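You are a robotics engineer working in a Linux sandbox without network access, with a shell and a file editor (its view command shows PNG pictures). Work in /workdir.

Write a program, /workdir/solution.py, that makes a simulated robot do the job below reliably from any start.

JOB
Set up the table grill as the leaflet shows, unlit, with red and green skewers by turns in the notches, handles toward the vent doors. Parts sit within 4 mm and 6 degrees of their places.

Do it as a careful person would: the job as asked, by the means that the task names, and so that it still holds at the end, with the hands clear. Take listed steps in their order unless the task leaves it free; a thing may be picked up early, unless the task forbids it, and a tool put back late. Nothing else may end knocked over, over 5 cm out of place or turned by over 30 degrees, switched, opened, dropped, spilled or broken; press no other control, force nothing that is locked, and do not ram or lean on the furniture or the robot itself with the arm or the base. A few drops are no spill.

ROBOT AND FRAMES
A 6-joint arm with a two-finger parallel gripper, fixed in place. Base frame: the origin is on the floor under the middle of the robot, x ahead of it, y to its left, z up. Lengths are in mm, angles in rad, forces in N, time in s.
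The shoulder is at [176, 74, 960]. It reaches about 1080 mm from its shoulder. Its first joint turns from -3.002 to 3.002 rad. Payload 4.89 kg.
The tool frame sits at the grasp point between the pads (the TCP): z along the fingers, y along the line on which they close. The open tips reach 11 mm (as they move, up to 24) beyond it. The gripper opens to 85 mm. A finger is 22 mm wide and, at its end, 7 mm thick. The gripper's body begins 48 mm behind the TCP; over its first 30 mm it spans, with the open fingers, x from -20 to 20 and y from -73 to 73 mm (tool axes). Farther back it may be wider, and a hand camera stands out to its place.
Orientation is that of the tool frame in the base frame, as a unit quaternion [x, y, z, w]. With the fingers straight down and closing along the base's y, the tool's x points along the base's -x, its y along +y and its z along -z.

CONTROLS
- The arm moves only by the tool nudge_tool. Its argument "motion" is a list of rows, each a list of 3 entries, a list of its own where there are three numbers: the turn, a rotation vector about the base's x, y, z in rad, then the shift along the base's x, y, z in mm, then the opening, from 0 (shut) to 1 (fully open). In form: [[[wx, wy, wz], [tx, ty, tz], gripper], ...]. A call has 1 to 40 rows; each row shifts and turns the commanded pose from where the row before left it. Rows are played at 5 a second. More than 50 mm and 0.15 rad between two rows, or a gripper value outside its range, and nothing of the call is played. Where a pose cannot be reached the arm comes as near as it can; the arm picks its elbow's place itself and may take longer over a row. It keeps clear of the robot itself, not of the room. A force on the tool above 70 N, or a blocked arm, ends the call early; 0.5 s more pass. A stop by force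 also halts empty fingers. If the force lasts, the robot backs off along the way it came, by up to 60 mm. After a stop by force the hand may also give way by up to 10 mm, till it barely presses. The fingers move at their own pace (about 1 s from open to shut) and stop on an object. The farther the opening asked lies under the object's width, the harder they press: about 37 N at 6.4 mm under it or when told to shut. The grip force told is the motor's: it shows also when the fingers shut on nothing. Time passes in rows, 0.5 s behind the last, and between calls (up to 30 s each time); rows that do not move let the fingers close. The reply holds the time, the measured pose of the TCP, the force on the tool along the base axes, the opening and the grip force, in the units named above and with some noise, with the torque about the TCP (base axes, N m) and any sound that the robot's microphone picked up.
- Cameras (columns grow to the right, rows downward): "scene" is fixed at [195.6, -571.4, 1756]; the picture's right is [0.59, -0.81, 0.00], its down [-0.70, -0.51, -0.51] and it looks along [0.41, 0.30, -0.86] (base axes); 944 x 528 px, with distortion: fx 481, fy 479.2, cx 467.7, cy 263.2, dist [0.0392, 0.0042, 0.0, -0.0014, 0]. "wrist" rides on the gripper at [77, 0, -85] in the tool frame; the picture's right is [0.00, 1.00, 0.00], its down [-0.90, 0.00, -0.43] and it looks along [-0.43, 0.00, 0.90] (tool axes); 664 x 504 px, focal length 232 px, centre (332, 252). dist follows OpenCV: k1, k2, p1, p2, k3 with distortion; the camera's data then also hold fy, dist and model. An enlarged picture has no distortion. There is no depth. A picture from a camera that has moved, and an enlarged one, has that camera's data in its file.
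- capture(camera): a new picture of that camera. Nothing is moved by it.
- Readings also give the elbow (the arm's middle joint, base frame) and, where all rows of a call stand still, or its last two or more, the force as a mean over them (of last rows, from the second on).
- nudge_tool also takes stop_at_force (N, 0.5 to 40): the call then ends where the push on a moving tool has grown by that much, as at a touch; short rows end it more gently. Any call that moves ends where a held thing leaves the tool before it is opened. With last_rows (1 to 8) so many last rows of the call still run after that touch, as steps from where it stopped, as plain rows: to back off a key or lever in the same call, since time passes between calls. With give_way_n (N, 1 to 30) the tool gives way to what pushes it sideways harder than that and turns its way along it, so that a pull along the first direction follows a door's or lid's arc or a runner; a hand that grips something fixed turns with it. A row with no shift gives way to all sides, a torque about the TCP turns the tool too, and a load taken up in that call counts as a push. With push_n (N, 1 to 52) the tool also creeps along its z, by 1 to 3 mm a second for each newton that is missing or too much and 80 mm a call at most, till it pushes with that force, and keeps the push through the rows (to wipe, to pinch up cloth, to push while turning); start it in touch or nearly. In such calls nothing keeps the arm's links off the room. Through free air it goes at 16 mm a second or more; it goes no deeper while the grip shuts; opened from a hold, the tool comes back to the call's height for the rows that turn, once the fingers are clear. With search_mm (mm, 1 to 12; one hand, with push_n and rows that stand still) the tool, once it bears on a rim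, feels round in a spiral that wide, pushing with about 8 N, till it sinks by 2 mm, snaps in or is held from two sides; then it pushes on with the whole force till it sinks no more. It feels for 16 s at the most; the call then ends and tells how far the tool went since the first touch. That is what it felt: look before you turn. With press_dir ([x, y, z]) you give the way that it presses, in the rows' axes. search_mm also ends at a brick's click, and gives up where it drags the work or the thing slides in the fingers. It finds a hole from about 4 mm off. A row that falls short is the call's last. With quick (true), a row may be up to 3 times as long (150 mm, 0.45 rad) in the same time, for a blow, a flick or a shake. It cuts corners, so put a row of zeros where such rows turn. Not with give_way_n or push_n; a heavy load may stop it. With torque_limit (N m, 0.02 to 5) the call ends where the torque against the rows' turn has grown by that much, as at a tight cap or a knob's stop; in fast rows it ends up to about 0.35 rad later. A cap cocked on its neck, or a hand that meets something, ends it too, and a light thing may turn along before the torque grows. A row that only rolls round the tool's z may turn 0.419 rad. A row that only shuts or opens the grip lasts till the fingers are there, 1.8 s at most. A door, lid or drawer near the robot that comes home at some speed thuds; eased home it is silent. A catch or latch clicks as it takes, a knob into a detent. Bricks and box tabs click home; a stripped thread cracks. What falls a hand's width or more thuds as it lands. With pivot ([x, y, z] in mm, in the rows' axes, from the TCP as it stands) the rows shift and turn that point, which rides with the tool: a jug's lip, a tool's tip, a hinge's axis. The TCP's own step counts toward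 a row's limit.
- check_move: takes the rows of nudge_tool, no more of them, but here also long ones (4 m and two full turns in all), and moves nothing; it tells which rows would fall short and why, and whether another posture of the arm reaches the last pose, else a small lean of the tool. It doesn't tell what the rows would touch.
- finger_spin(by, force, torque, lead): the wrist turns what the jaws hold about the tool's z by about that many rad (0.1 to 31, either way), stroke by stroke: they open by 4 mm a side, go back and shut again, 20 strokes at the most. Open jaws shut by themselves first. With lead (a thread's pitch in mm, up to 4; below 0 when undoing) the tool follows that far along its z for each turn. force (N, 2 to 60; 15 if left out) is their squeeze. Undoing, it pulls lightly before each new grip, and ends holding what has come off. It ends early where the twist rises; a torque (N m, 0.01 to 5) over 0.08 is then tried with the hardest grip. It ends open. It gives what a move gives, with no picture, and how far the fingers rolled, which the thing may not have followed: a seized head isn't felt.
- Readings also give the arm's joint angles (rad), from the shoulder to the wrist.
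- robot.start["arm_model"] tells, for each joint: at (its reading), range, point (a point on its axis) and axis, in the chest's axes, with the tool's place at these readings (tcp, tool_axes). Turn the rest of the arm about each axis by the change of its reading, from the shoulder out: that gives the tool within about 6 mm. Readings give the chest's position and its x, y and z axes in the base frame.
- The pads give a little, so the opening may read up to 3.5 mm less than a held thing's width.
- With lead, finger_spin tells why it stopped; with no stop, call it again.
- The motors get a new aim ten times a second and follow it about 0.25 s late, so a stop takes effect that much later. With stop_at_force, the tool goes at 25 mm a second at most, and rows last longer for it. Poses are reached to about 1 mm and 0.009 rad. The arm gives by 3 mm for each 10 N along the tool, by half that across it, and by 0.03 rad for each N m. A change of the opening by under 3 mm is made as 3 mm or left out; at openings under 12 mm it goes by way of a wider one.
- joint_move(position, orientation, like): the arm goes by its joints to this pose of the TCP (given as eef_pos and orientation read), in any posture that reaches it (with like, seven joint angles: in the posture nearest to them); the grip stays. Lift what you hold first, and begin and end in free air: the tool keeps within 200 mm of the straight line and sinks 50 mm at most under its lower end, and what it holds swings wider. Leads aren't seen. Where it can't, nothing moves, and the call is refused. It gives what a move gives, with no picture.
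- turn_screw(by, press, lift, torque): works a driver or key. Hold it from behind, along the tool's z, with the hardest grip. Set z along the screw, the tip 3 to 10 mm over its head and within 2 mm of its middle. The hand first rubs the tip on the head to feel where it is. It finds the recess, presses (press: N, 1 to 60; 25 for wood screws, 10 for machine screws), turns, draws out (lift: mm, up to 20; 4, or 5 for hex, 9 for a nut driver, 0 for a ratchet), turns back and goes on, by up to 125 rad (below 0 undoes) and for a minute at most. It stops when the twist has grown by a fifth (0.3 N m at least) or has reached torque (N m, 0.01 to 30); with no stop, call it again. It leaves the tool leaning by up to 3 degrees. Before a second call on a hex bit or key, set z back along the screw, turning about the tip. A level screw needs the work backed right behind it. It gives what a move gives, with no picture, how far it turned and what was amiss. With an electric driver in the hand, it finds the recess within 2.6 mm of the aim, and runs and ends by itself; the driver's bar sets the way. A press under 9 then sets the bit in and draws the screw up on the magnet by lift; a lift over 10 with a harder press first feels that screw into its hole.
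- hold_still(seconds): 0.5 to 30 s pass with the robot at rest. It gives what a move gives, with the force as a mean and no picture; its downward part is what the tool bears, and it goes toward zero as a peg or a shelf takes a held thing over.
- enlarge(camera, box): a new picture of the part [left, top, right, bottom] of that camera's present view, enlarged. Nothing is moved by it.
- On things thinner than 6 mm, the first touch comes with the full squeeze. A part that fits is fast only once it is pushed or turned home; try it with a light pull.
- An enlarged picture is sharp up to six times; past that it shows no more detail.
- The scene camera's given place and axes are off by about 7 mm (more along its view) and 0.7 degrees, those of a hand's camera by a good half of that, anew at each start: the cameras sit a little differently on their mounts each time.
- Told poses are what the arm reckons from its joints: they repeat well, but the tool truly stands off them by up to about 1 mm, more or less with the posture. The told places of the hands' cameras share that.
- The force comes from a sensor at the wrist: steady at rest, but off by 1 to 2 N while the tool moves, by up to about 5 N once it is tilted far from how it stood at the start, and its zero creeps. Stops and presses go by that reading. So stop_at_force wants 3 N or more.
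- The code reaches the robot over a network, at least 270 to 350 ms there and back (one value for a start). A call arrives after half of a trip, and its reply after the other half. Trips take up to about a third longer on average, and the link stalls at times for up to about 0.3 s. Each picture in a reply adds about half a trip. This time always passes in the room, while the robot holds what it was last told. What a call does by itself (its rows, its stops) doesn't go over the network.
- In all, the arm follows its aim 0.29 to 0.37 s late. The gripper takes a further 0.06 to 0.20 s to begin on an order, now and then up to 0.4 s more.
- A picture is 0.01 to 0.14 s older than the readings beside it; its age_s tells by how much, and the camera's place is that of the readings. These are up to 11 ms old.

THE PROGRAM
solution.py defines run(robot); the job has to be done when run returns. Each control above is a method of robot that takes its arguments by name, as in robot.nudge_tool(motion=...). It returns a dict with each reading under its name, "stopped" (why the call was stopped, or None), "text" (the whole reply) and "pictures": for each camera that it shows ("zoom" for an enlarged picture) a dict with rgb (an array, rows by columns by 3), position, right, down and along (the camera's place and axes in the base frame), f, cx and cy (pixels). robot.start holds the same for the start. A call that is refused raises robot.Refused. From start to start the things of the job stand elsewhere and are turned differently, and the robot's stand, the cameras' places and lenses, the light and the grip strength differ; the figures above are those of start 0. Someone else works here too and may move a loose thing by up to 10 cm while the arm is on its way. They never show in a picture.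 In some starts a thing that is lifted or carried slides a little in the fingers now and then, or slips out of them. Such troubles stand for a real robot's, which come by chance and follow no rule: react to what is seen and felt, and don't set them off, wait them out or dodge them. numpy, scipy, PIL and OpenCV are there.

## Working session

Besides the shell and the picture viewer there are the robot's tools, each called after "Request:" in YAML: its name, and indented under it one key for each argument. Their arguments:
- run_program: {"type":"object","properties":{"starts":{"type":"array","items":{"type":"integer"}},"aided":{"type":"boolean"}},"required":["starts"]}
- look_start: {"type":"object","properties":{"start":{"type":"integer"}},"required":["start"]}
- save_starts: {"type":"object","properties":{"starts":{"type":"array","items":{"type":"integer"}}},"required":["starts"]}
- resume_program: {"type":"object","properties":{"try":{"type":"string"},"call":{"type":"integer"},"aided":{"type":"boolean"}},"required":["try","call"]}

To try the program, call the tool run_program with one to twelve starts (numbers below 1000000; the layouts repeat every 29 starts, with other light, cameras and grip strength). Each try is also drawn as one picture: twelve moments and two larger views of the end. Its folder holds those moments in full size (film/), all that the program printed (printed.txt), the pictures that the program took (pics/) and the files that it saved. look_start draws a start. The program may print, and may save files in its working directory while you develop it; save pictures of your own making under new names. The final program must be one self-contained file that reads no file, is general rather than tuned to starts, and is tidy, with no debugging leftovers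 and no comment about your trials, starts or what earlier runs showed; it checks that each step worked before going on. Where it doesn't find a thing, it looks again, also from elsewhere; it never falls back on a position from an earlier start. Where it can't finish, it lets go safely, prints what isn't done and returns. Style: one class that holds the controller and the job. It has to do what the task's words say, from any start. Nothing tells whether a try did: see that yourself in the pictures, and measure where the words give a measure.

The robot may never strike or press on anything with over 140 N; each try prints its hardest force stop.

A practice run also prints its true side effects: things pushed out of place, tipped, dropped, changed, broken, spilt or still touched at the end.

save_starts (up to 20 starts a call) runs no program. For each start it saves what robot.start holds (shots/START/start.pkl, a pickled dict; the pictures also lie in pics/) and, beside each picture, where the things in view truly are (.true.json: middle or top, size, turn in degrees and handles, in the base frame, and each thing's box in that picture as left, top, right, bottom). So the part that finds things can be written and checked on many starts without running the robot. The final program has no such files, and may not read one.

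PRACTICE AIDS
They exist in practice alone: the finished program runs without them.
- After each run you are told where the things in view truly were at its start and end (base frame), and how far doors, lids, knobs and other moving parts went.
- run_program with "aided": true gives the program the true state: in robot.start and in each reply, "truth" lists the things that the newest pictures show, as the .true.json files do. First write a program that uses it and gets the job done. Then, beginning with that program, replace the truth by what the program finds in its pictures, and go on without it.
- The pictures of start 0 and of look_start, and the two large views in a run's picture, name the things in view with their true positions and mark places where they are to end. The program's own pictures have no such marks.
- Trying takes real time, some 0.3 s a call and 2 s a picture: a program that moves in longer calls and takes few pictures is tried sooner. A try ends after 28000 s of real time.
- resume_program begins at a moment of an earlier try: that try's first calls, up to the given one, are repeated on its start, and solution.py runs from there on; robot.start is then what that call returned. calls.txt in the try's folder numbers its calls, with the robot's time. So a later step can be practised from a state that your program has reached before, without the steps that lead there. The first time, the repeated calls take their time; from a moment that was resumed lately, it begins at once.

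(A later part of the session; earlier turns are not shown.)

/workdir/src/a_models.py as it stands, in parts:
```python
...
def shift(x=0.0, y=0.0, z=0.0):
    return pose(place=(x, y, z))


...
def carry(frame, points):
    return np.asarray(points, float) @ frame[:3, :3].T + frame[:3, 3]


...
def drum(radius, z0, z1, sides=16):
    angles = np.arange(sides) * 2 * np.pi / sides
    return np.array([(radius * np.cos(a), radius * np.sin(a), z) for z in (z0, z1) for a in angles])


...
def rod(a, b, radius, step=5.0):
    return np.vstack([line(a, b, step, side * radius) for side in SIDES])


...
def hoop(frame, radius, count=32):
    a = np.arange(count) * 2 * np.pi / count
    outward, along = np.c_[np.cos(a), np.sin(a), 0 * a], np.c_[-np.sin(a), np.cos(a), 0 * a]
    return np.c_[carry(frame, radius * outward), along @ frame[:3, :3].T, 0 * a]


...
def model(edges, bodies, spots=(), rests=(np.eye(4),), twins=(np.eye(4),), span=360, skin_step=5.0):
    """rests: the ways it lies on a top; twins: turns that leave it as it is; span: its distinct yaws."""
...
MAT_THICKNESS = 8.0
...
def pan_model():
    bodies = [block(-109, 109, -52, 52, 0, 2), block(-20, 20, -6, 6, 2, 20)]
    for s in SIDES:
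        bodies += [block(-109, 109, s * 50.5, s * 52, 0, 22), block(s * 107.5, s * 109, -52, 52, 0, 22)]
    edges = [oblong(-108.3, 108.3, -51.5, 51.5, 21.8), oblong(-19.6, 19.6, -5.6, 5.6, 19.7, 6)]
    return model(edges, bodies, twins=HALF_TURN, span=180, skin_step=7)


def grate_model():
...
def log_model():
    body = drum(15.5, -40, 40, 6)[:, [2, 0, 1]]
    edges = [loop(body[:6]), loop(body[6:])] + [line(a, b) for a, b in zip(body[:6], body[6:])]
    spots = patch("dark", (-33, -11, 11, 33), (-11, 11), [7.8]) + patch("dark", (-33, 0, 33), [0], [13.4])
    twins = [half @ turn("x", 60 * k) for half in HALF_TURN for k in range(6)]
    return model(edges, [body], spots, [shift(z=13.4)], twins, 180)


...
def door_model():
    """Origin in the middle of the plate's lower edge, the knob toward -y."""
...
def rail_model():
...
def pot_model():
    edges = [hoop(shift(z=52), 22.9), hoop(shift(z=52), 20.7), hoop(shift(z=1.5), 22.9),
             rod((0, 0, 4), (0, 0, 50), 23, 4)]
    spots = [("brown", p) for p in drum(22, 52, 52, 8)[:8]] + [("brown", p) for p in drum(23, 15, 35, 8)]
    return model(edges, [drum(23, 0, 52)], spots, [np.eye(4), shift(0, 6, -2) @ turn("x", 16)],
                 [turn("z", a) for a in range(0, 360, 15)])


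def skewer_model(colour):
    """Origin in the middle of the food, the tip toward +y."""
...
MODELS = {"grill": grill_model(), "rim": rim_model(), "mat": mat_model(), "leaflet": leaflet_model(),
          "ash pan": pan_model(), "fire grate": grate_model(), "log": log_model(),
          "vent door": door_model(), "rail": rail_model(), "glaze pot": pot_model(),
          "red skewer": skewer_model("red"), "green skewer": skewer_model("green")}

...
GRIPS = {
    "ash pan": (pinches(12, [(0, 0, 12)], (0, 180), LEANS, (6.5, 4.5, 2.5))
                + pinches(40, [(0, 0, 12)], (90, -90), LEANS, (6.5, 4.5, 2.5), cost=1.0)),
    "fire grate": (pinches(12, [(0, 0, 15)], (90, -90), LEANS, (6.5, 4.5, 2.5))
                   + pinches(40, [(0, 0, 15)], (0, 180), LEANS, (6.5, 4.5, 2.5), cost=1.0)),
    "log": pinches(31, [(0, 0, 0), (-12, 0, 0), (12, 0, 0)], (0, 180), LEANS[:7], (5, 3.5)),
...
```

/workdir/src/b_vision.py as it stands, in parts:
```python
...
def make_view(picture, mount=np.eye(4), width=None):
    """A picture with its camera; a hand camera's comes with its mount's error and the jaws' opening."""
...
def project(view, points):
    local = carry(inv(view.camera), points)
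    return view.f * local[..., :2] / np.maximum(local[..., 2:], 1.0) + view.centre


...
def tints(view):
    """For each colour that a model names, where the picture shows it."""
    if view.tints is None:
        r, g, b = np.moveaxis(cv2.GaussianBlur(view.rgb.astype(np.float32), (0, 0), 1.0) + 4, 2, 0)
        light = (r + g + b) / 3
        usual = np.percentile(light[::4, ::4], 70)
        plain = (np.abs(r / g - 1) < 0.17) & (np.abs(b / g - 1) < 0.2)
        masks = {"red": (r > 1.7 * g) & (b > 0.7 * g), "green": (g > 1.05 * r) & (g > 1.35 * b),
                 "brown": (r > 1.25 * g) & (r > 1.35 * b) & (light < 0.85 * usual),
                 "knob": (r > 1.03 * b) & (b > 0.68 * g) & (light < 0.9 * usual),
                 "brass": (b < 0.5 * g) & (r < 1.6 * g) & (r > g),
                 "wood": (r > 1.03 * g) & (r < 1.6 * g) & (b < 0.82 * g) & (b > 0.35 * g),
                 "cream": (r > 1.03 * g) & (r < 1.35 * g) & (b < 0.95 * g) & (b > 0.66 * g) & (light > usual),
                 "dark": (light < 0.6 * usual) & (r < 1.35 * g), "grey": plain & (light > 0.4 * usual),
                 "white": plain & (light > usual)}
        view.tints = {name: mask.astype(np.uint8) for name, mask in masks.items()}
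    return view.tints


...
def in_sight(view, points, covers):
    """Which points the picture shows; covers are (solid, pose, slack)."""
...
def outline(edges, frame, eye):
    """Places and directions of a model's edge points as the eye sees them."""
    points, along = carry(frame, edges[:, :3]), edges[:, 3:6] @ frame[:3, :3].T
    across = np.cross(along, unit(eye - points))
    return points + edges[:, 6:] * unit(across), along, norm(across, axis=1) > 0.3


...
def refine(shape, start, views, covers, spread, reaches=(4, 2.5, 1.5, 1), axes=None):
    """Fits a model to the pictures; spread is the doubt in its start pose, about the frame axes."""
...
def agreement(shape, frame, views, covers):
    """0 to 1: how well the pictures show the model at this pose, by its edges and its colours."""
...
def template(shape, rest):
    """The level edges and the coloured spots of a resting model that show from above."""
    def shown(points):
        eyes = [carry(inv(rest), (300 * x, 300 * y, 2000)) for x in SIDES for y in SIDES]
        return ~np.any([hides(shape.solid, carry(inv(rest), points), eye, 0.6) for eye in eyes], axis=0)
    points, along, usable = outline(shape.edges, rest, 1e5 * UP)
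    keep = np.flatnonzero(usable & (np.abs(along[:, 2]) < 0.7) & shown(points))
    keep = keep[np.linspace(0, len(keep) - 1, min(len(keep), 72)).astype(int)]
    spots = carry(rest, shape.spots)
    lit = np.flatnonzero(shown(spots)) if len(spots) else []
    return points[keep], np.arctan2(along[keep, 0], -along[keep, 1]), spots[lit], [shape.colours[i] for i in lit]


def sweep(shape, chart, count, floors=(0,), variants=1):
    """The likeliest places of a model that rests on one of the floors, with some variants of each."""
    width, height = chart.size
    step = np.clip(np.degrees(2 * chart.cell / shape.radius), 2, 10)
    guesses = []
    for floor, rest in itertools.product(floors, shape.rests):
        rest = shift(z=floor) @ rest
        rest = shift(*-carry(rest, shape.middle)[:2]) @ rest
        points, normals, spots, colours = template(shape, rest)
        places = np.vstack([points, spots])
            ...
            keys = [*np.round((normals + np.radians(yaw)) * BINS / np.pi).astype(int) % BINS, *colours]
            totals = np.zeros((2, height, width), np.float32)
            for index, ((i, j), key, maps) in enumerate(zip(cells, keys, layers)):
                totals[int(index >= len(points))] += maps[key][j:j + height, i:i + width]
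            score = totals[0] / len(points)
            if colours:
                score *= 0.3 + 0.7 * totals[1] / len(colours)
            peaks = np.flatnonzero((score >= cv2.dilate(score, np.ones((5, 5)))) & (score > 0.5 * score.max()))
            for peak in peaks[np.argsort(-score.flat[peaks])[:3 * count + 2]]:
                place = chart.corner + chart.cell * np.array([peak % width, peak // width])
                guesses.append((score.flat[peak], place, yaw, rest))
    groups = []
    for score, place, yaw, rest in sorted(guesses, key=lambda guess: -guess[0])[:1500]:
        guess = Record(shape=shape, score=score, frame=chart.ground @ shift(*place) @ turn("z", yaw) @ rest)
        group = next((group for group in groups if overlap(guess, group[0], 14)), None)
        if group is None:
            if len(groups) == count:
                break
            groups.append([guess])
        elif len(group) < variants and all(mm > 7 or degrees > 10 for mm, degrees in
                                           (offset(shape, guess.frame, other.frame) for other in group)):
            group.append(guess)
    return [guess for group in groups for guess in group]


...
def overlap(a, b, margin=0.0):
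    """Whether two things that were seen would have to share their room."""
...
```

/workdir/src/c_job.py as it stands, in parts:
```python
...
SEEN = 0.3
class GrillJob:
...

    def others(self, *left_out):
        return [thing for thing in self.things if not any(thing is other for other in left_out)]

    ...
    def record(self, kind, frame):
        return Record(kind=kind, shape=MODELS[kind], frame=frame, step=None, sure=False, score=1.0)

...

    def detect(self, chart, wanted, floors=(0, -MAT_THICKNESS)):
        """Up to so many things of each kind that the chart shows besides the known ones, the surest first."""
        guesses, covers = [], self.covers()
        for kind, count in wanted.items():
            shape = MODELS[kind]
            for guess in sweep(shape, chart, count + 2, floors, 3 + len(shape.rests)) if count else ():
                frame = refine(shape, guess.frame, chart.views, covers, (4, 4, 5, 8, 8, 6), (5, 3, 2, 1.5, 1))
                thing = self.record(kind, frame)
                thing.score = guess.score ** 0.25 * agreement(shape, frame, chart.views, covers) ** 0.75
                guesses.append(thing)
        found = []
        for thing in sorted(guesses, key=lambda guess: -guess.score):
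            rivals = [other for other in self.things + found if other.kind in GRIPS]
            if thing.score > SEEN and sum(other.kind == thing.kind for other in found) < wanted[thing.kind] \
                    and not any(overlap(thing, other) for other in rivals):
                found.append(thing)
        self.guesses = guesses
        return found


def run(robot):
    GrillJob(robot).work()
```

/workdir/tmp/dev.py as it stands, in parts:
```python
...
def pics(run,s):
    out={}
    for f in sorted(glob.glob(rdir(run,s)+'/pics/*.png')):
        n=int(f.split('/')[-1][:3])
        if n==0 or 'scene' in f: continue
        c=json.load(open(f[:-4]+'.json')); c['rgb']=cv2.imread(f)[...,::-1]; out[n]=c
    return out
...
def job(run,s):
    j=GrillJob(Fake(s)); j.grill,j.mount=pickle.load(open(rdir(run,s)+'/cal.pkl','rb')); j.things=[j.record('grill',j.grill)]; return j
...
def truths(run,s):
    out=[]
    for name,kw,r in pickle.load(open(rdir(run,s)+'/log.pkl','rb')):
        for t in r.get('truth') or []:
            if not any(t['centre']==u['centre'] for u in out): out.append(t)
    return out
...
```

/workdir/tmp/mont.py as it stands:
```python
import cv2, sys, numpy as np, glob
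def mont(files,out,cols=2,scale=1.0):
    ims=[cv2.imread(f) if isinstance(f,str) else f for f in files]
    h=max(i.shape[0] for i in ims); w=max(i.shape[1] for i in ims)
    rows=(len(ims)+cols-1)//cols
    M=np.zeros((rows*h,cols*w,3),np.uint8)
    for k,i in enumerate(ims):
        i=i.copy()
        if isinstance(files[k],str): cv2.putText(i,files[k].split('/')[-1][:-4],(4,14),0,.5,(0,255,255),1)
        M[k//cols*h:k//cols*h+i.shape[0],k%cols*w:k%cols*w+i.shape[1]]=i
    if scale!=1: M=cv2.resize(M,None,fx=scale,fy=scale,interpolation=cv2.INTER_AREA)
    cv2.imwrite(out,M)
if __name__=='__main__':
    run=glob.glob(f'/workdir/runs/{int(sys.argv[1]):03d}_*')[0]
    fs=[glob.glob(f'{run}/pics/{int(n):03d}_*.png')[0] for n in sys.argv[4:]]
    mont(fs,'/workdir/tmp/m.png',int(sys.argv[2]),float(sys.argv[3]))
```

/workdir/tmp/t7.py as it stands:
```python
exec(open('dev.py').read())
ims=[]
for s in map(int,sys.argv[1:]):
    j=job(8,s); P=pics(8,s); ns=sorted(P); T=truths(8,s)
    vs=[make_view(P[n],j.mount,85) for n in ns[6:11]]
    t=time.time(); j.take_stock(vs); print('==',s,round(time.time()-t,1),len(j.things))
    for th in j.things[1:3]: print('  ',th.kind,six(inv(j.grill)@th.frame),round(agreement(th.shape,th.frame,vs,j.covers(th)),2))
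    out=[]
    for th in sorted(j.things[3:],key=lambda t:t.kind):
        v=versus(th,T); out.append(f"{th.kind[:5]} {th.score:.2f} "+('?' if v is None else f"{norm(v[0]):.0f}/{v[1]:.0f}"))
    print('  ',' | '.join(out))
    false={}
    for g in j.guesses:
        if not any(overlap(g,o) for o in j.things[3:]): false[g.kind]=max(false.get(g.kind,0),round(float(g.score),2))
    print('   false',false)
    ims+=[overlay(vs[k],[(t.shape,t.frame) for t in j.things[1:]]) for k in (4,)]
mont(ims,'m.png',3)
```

View /workdir/tmp/m.png

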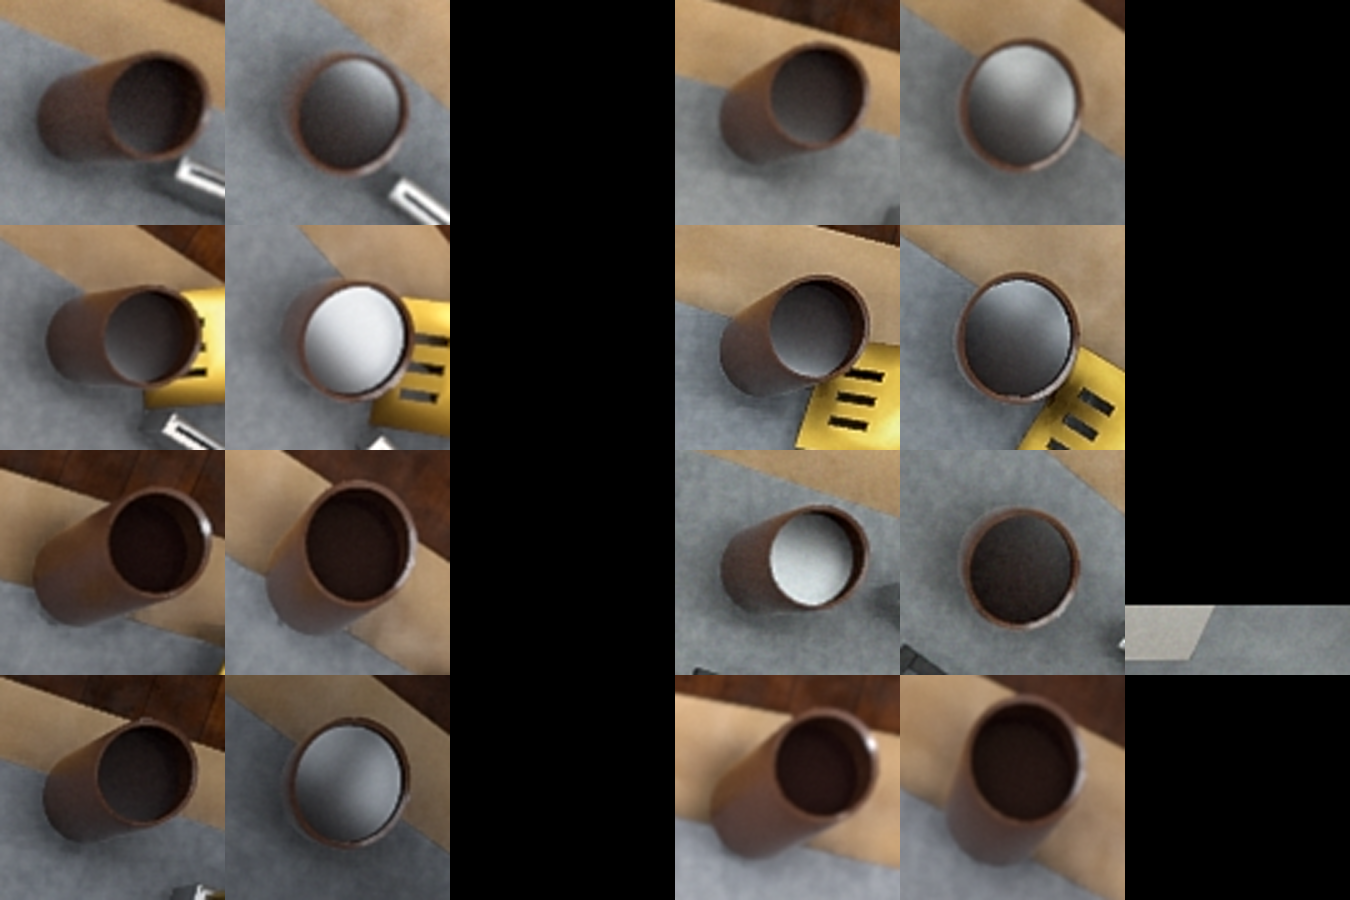

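```bash
cd /workdir/tmp; python3 - <<'E'
s=open('../src/b_vision.py').read()
s=s.replace('''    def shown(points):
''','''    def shown(points, slack):
''').replace("eye, 0.6) for eye in eyes]","eye, slack) for eye in eyes]").replace("& shown(points))","& shown(points, 0.6))").replace("shown(spots))","shown(spots, 2))")
s=s.replace('''def sweep(shape, chart, count, floors=(0,), variants=1):
    """The likeliest places of a model that rests on one of the floors, with some variants of each."""''','''def sweep(shape, chart, count, floors=(0,), variants=1, taken=()):
    """The likeliest free places of a model that rests on one of the floors, with some variants of each."""''')
s=s.replace('''    groups = []
    for score''','''    groups = []
    for score''')
s=s.replace('''        if group is None:
            if len(groups) == count:
                break
            groups.append([guess])
''','''        if group is None:
            if len(groups) == count:
                break
            if not any(overlap(guess, thing) for thing in taken):
                groups.append([guess])
''')
s=s.replace("[:3 * count + 2]]","[:3 * count + 6]]")
open('../src/b_vision.py','w').write(s)
s=open('../src/c_job.py').read()
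s=s.replace('''            for guess in sweep(shape, chart, count + 2, floors, 3 + len(shape.rests)) if count else ():
''','''            taken = self.parts() + [guess for guess in guesses if guess.score > 0.65]
            for guess in sweep(shape, chart, count + 2, floors, 2 + len(shape.rests), taken) if count else ():
''')
s=s.replace('''            rivals = [other for other in self.things + found if other.kind in GRIPS]
''','').replace("for other in rivals)","for other in self.parts() + found)")
s=s.replace('''    def others(self''','''    def parts(self):
        return [thing for thing in self.things if thing.kind in GRIPS]

    def others(self''')
open('../src/c_job.py','w').write(s)
E
python3 t7.py 0 2 4 6 7 10 16 18 2>&1 | grep -v "mat\|leaflet" | sed 's/\(green\|red s\|rail\|ash p\|fire \) 0\.[6-9][0-9] [0-9]*\/-\?[0-9]* | //g'
```

```text
== 0 15.6 19
   glaze 0.30 2/6 | log 0.72 2/1 | log 0.71 2/1 | log 0.71 2/0 | log 0.59 2/0 | vent  0.70 6/1 | vent  0.59 3/-2
   false {'ash pan': 0.8, 'fire grate': 0.06, 'log': 0.2, 'vent door': 0.21, 'rail': 0.32, 'glaze pot': 0.06}
== 2 15.1 19
   glaze 0.37 7/10 | log 0.76 2/1 | log 0.73 3/2 | log 0.68 3/1 | log 0.65 3/1 | vent  0.63 2/0 | vent  0.35 2/3
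   false {'ash pan': 0.66, 'fire grate': 0.22, 'log': 0.36, 'vent door': 0.14, 'rail': 0.34, 'glaze pot': 0.2}
== 4 15.1 20
   fire  0.31 75/1 | glaze 0.40 6/11 | log 0.80 1/1 | log 0.79 1/0 | log 0.77 2/0 | log 0.68 1/0 | vent  0.65 3/-1 | vent  0.52 3/-3
   false {'ash pan': 0.8, 'log': 0.38, 'vent door': 0.14, 'rail': 0.21, 'glaze pot': 0.13, 'green skewer': 0.16}
== 6 15.4 20
   fire  0.39 16/22 | glaze 0.36 6/9 | log 0.80 1/2 | log 0.79 1/0 | log 0.77 1/0 | log 0.74 1/0 | vent  0.81 2/2 | vent  0.69 2/-0
   false {'fire grate': 0.14, 'log': 0.53, 'vent door': 0.1, 'rail': 0.26, 'glaze pot': 0.18, 'green skewer': 0.18}
== 7 14.1 19
   glaze 0.48 1/-1 | log 0.79 2/0 | log 0.78 2/0 | log 0.78 2/0 | log 0.76 2/1 | vent  0.72 2/1 | vent  0.71 1/-1
   false {'ash pan': 0.8, 'fire grate': 0.28, 'log': 0.39, 'vent door': 0.18, 'glaze pot': 0.15, 'green skewer': 0.19}
== 10 14.7 19
   fire  0.39 73/2 | log 0.79 2/1 | log 0.75 1/0 | log 0.70 2/0 | log 0.68 1/0 | vent  0.69 1/-0 | vent  0.43 2/2
   false {'ash pan': 0.39, 'fire grate': 0.03, 'log': 0.18, 'glaze pot': 0.17, 'green skewer': 0.21}
== 16 14.6 20
   fire  0.35 74/1 | glaze 0.40 2/0 | log 0.81 2/1 | log 0.77 2/0 | log 0.75 1/0 | log 0.69 2/0 | vent  0.68 1/-2 | vent  0.34 3/6
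   false {'fire grate': 0, 'log': 0.21, 'vent door': 0.1, 'glaze pot': 0.22, 'green skewer': 0.12}
== 18 14.3 20
   fire  0.34 73/1 | glaze 0.40 3/1 | log 0.77 2/0 | log 0.75 1/2 | log 0.73 2/0 | log 0.68 2/0 | vent  0.73 2/-1 | vent  0.70 1/2
   false {'ash pan': 0.74, 'fire grate': 0.29, 'log': 0.34, 'vent door': 0.09, 'glaze pot': 0.21, 'green skewer': 0.15}
```

```bash
cd /workdir/tmp; python3 - <<'E'
s=open('../src/c_job.py').read()
a=s.index("    def detect(self"); b=s.index("def run(robot)")
s=s[:a]+'''    def detect(self, chart, wanted, floors=(0, -MAT_THICKNESS)):
        """Up to so many things of each kind that the chart shows besides the known ones, the surest first."""
        def best(least):
            found = []
            for thing in sorted(guesses, key=lambda guess: -guess.score):
                if thing.score > least and sum(other.kind == thing.kind for other in found) < wanted[thing.kind] \\
                        and not any(overlap(thing, other) for other in self.parts() + found):
                    found.append(thing)
            return found

        guesses, covers = [], self.covers()
        for kind in [kind for kind in MODELS if wanted.get(kind)]:
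            shape = MODELS[kind]
            for guess in sweep(shape, chart, wanted[kind] + 2, floors, 2 + len(shape.rests), self.parts() + best(0.62)):
                frame = refine(shape, guess.frame, chart.views, covers, (4, 4, 5, 8, 8, 6), (5, 3, 2, 1.5, 1))
                thing = self.record(kind, frame)
                thing.score = guess.score ** 0.25 * agreement(shape, frame, chart.views, covers) ** 0.75
                guesses.append(thing)
        self.guesses = guesses
        return best(SEEN)


'''+s[b:]
open('../src/c_job.py','w').write(s)
s=open('../src/a_models.py').read()
s=s.replace('''          "ash pan": pan_model(), "fire grate": grate_model(), "log": log_model(),
          "vent door": door_model(), "rail": rail_model(), "glaze pot": pot_model(),
          "red skewer": skewer_model("red"), "green skewer": skewer_model("green")}''','''          "fire grate": grate_model(), "ash pan": pan_model(), "rail": rail_model(),
          "green skewer": skewer_model("green"), "red skewer": skewer_model("red"),
          "log": log_model(), "vent door": door_model(), "glaze pot": pot_model()}''')
open('../src/a_models.py','w').write(s)
E
cat > t10.py <<'E'
exec(open('dev.py').read())
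ims=[]
for s in (0,2,4,6,7,10,16,18):
    j=job(8,s); P=pics(8,s); ns=sorted(P); T=truths(8,s)
    t=[t for t in T if t['name']=='glaze pot'][0]; shape=MODELS['glaze pot']
    vs=[make_view(P[n],j.mount,85) for n in ns[6:11]]
    F=shift(*t['centre'])@shift(z=-25); F=refine(shape,F,vs,j.covers(),(3,3,2,.01,.01,.01))
    sp=shape.spots; shape.spots=sp[:0]; e=agreement(shape,F,vs,j.covers()); shape.spots=sp
    print(s,t['tilt'],t['size'],round(e,2),round(agreement(shape,F,vs,j.covers()),2),carry(inv(j.grill),F[:3,3]))
    for v in vs[2:4]:
        u=project(v,np.array([t['centre']],float))[0].round().astype(int)
        for im in (v.rgb[...,::-1]*(0.6+0.4*tints(v)['brown'][...,None])+tints(v)['brown'][...,None]*np.array([0,0,60]),):
            im=cv2.copyMakeBorder(im.astype(np.uint8),400,400,400,400,cv2.BORDER_CONSTANT); w=u+400
            im=cv2.resize(im[w[1]-45:w[1]+45,w[0]-45:w[0]+45],None,fx=4,fy=4,interpolation=cv2.INTER_CUBIC)
            pts,_,ok=outline(shape.edges,F,v.camera[:3,3]); pts=pts[ok]
            for q in project(v,pts[in_sight(v,pts,[(shape.solid,F,.6)])]): cv2.circle(im,tuple(((q-u+45.5)*4-.5).round().astype(int)),1,(0,255,0),-1)
            ims.append(im)
mont(ims,'m.png',4)
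E
python3 t10.py
```

```text
0 0 [46.0, 46.0, 52.0] 0.41 0.25 [-222.1  -154.91   -1.29]
2 0 [46.0, 46.0, 52.0] 0.45 0.24 [-191.64 -174.64    3.13]
4 0 [46.0, 46.0, 52.0] 0.49 0.32 [-217.99 -165.63   -1.29]
6 0 [46.0, 46.0, 52.0] 0.5 0.26 [-194.18 -173.38    0.6 ]
7 16 [46.0, 46.0, 52.0] 0.24 0.17 [-223.6  -202.67   -3.7 ]
10 0 [46.0, 46.0, 52.0] 0.52 0.23 [-205.08 -140.47    0.63]
16 0 [46.0, 46.0, 52.0] 0.51 0.29 [-207.76 -179.05    1.04]
18 16 [46.0, 46.0, 52.0] 0.24 0.16 [-193.61 -203.04   -4.01]
```

View /workdir/tmp/m.png

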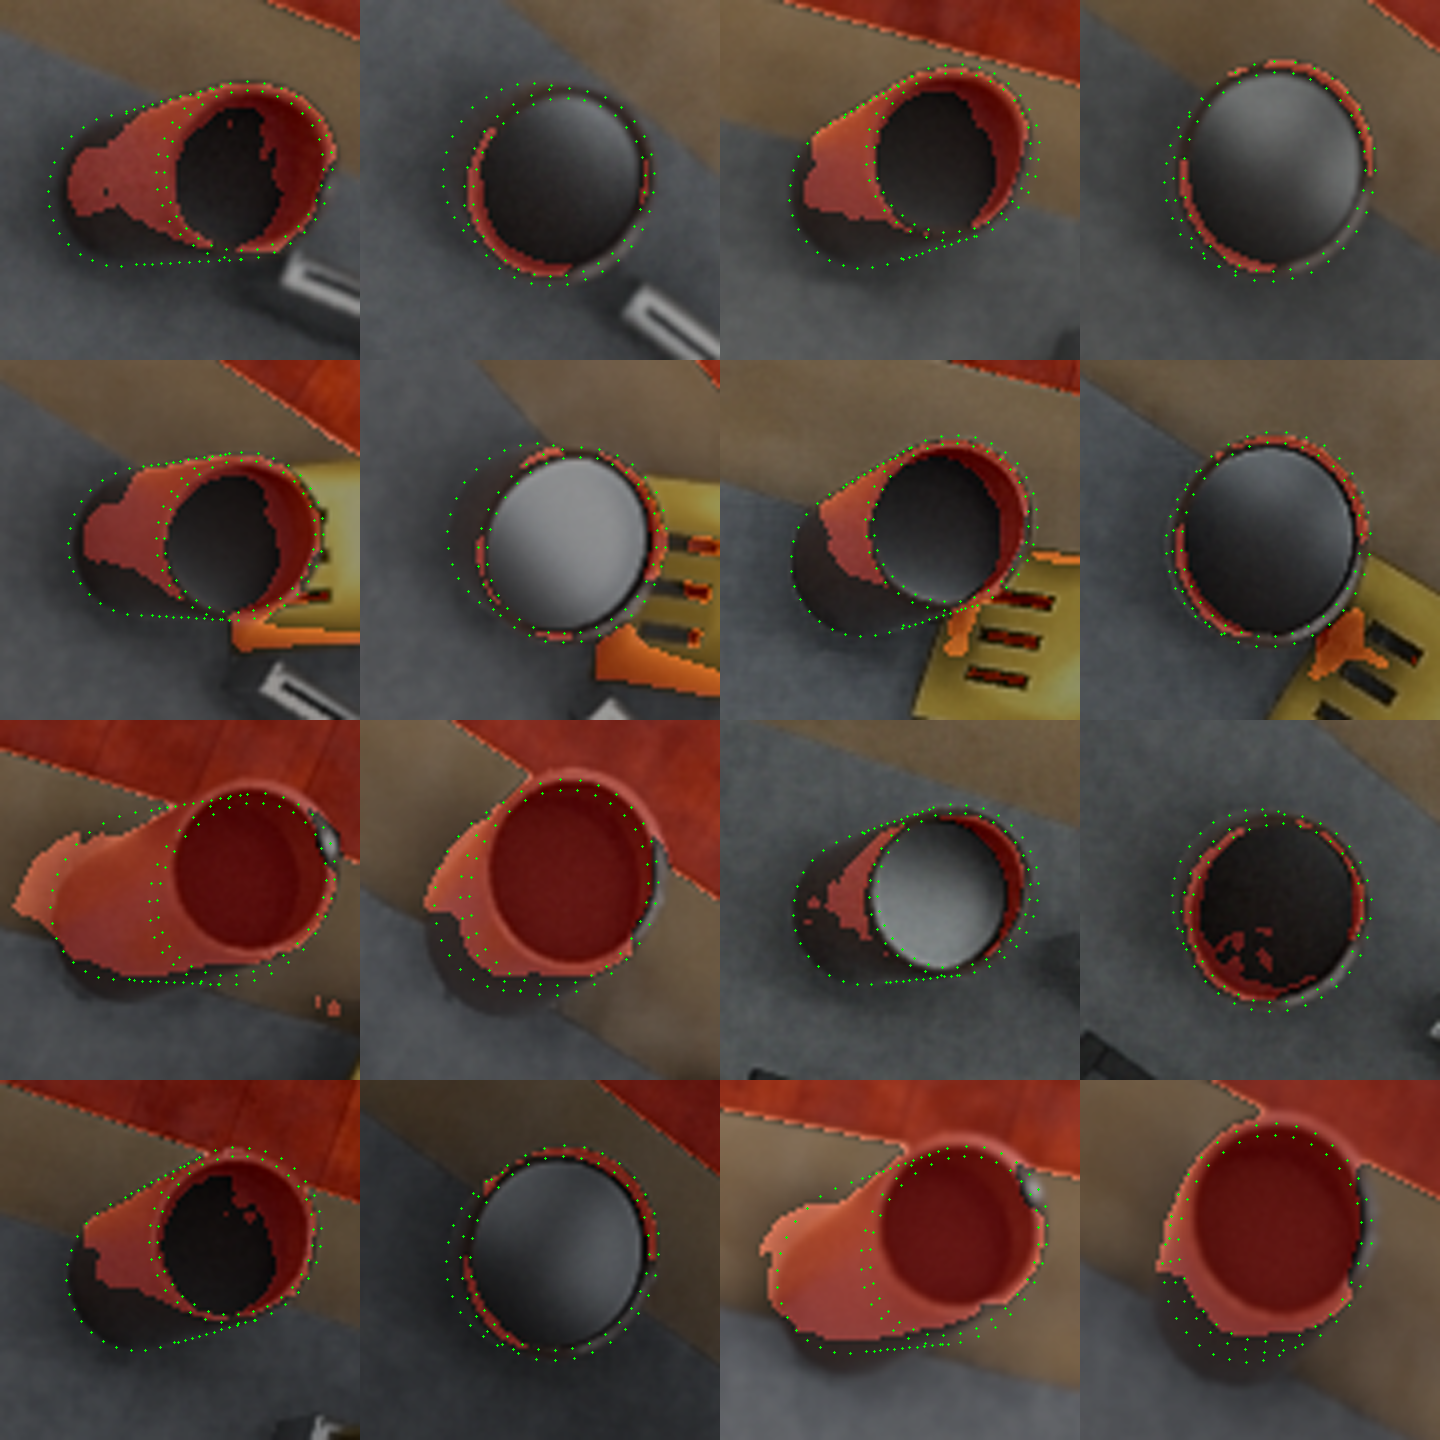

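```bash
cd /workdir/tmp; cat > t11.py <<'E'
exec(open('dev.py').read())
D=[]
for s in (0,2,4,6,10,16):
    j=job(8,s); P=pics(8,s); ns=sorted(P); T=truths(8,s)
    t=[t for t in T if t['name']=='glaze pot'][0]
    D.append(([make_view(P[n],j.mount,85) for n in ns[6:15]],shift(*t['centre'][:2],748),j.covers()))
def score(edges,r):
    shape=model(edges,[drum(r,0,52)])
    return round(np.mean([agreement(shape,refine(shape,F,vs,cv,(1,1,.3,.01,.01,.01),(2,1)),vs,cv) for vs,F,cv in D]),2)
for z in (50,51,52,53):
    print('top',z,[(r,score([hoop(shift(z=z),r)],r)) for r in (18,19,19.5,20,20.5,21,21.5,22,22.5,23)])
print('side',[(r,score([rod((0,0,4),(0,0,50),r,4)],r)) for r in (21,21.5,22,22.5,23)])
for z in (0,1.5,3): print('bot',z,[(r,score([hoop(shift(z=z),r)],r)) for r in (20,21,21.5,22,22.5,23)])
E
python3 t11.py | sed 's/np.float64//g'
```

```text
top 50 [(18, (0.33)), (19, (0.46)), (19.5, (0.53)), (20, (0.63)), (20.5, (0.61)), (21, (0.59)), (21.5, (0.55)), (22, (0.5)), (22.5, (0.42)), (23, (0.44))]
top 51 [(18, (0.32)), (19, (0.43)), (19.5, (0.52)), (20, (0.66)), (20.5, (0.64)), (21, (0.6)), (21.5, (0.56)), (22, (0.5)), (22.5, (0.48)), (23, (0.42))]
top 52 [(18, (0.32)), (19, (0.43)), (19.5, (0.52)), (20, (0.67)), (20.5, (0.67)), (21, (0.6)), (21.5, (0.56)), (22, (0.52)), (22.5, (0.48)), (23, (0.42))]
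top 53 [(18, (0.33)), (19, (0.42)), (19.5, (0.53)), (20, (0.65)), (20.5, (0.66)), (21, (0.6)), (21.5, (0.56)), (22, (0.51)), (22.5, (0.48)), (23, (0.41))]
side [(21, (0.44)), (21.5, (0.5)), (22, (0.53)), (22.5, (0.59)), (23, (0.55))]
bot 0 [(20, (0.35)), (21, (0.43)), (21.5, (0.44)), (22, (0.41)), (22.5, (0.33)), (23, (0.26))]
bot 1.5 [(20, (0.31)), (21, (0.42)), (21.5, (0.45)), (22, (0.45)), (22.5, (0.43)), (23, (0.33))]
bot 3 [(20, (0.26)), (21, (0.37)), (21.5, (0.43)), (22, (0.47)), (22.5, (0.46)), (23, (0.4))]
```

```bash
cd /workdir/tmp; python3 - <<'E'
s=open('../src/a_models.py').read()
s=s.replace('''    edges = [hoop(shift(z=52), 22.9), hoop(shift(z=52), 20.7), hoop(shift(z=1.5), 22.9),
             rod((0, 0, 4), (0, 0, 50), 23, 4)]
    spots = [("brown", p) for p in drum(22, 52, 52, 8)[:8]] + [("brown", p) for p in drum(23, 15, 35, 8)]
    return model(edges, [drum(23, 0, 52)],''','''    edges = [hoop(shift(z=52), 20.2), hoop(shift(z=51.5), 22.4, 16), hoop(shift(z=2.5), 22.1, 24),
             rod((0, 0, 4), (0, 0, 50), 22.5, 4)]
    spots = [("brown", p) for p in drum(21.3, 52, 52, 8)[:8]] + [("brown", p) for p in drum(22.5, 22, 40, 8)]
    return model(edges, [drum(22.8, 0, 52)],''')
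open('../src/a_models.py','w').write(s)
s=open('../src/b_vision.py').read()
s=s.replace('"brown": (r > 1.25 * g) & (r > 1.35 * b) & (light < 0.85 * usual)','"brown": (r > 1.1 * g) & (r > 1.14 * b) & (light < 0.8 * usual)')
open('../src/b_vision.py','w').write(s)
E
python3 t7.py 0 2 4 6 7 10 16 18 2>&1 | grep -v "mat\|leaflet" | sed 's/\(green\|red s\|rail\|ash p\|fire \|log\) 0\.[6-9][0-9] [0-9]*\/-\?[0-9]* | //g'
```

```text
== 0 13.7 20
   glaze 0.55 2/1 | log 0.59 2/0 | vent  0.70 6/1 | vent  0.59 3/-2
   false {'red skewer': 0.16, 'log': 0.21, 'vent door': 0.21, 'glaze pot': 0.05}
== 2 14.0 20
   glaze 0.54 3/3 | vent  0.63 2/0 | vent  0.35 2/3
   false {'rail': 0.34, 'red skewer': 0.19, 'log': 0.27, 'vent door': 0.21, 'glaze pot': 0.24}
== 4 15.0 20
   glaze 0.59 2/1 | vent  0.65 3/-1 | vent  0.52 3/-3
   false {'rail': 0.39, 'red skewer': 0.16, 'log': 0.38, 'vent door': 0.14, 'glaze pot': 0.1}
== 6 15.8 20
   glaze 0.55 0/1 | vent  0.81 2/2 | vent  0.69 2/-0
   false {'fire grate': 0.14, 'red skewer': 0.21, 'log': 0.14, 'vent door': 0.23, 'glaze pot': 0.26}
== 7 15.3 20
   glaze 0.70 1/-0 | vent  0.72 2/1 | vent  0.71 1/-1
   false {'red skewer': 0.16, 'log': 0.36, 'vent door': 0.26, 'glaze pot': 0.16}
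== 10 16.3 20
   glaze 0.57 1/1 | vent  0.69 1/-0 | vent  0.43 2/2
   false {'fire grate': 0.03, 'ash pan': 0.39, 'red skewer': 0.18, 'log': 0.15, 'vent door': 0.16, 'glaze pot': 0.12}
== 16 16.5 20
   glaze 0.55 1/0 | vent  0.68 1/-2 | vent  0.35 1/2
   false {'red skewer': 0.18, 'log': 0.22, 'vent door': 0.16, 'glaze pot': 0.26}
== 18 14.9 20
   glaze 0.59 1/1 | vent  0.73 2/-1 | vent  0.70 1/2
   false {'fire grate': 0.29, 'red skewer': 0.29, 'log': 0.4, 'vent door': 0.18, 'glaze pot': 0.22}
```

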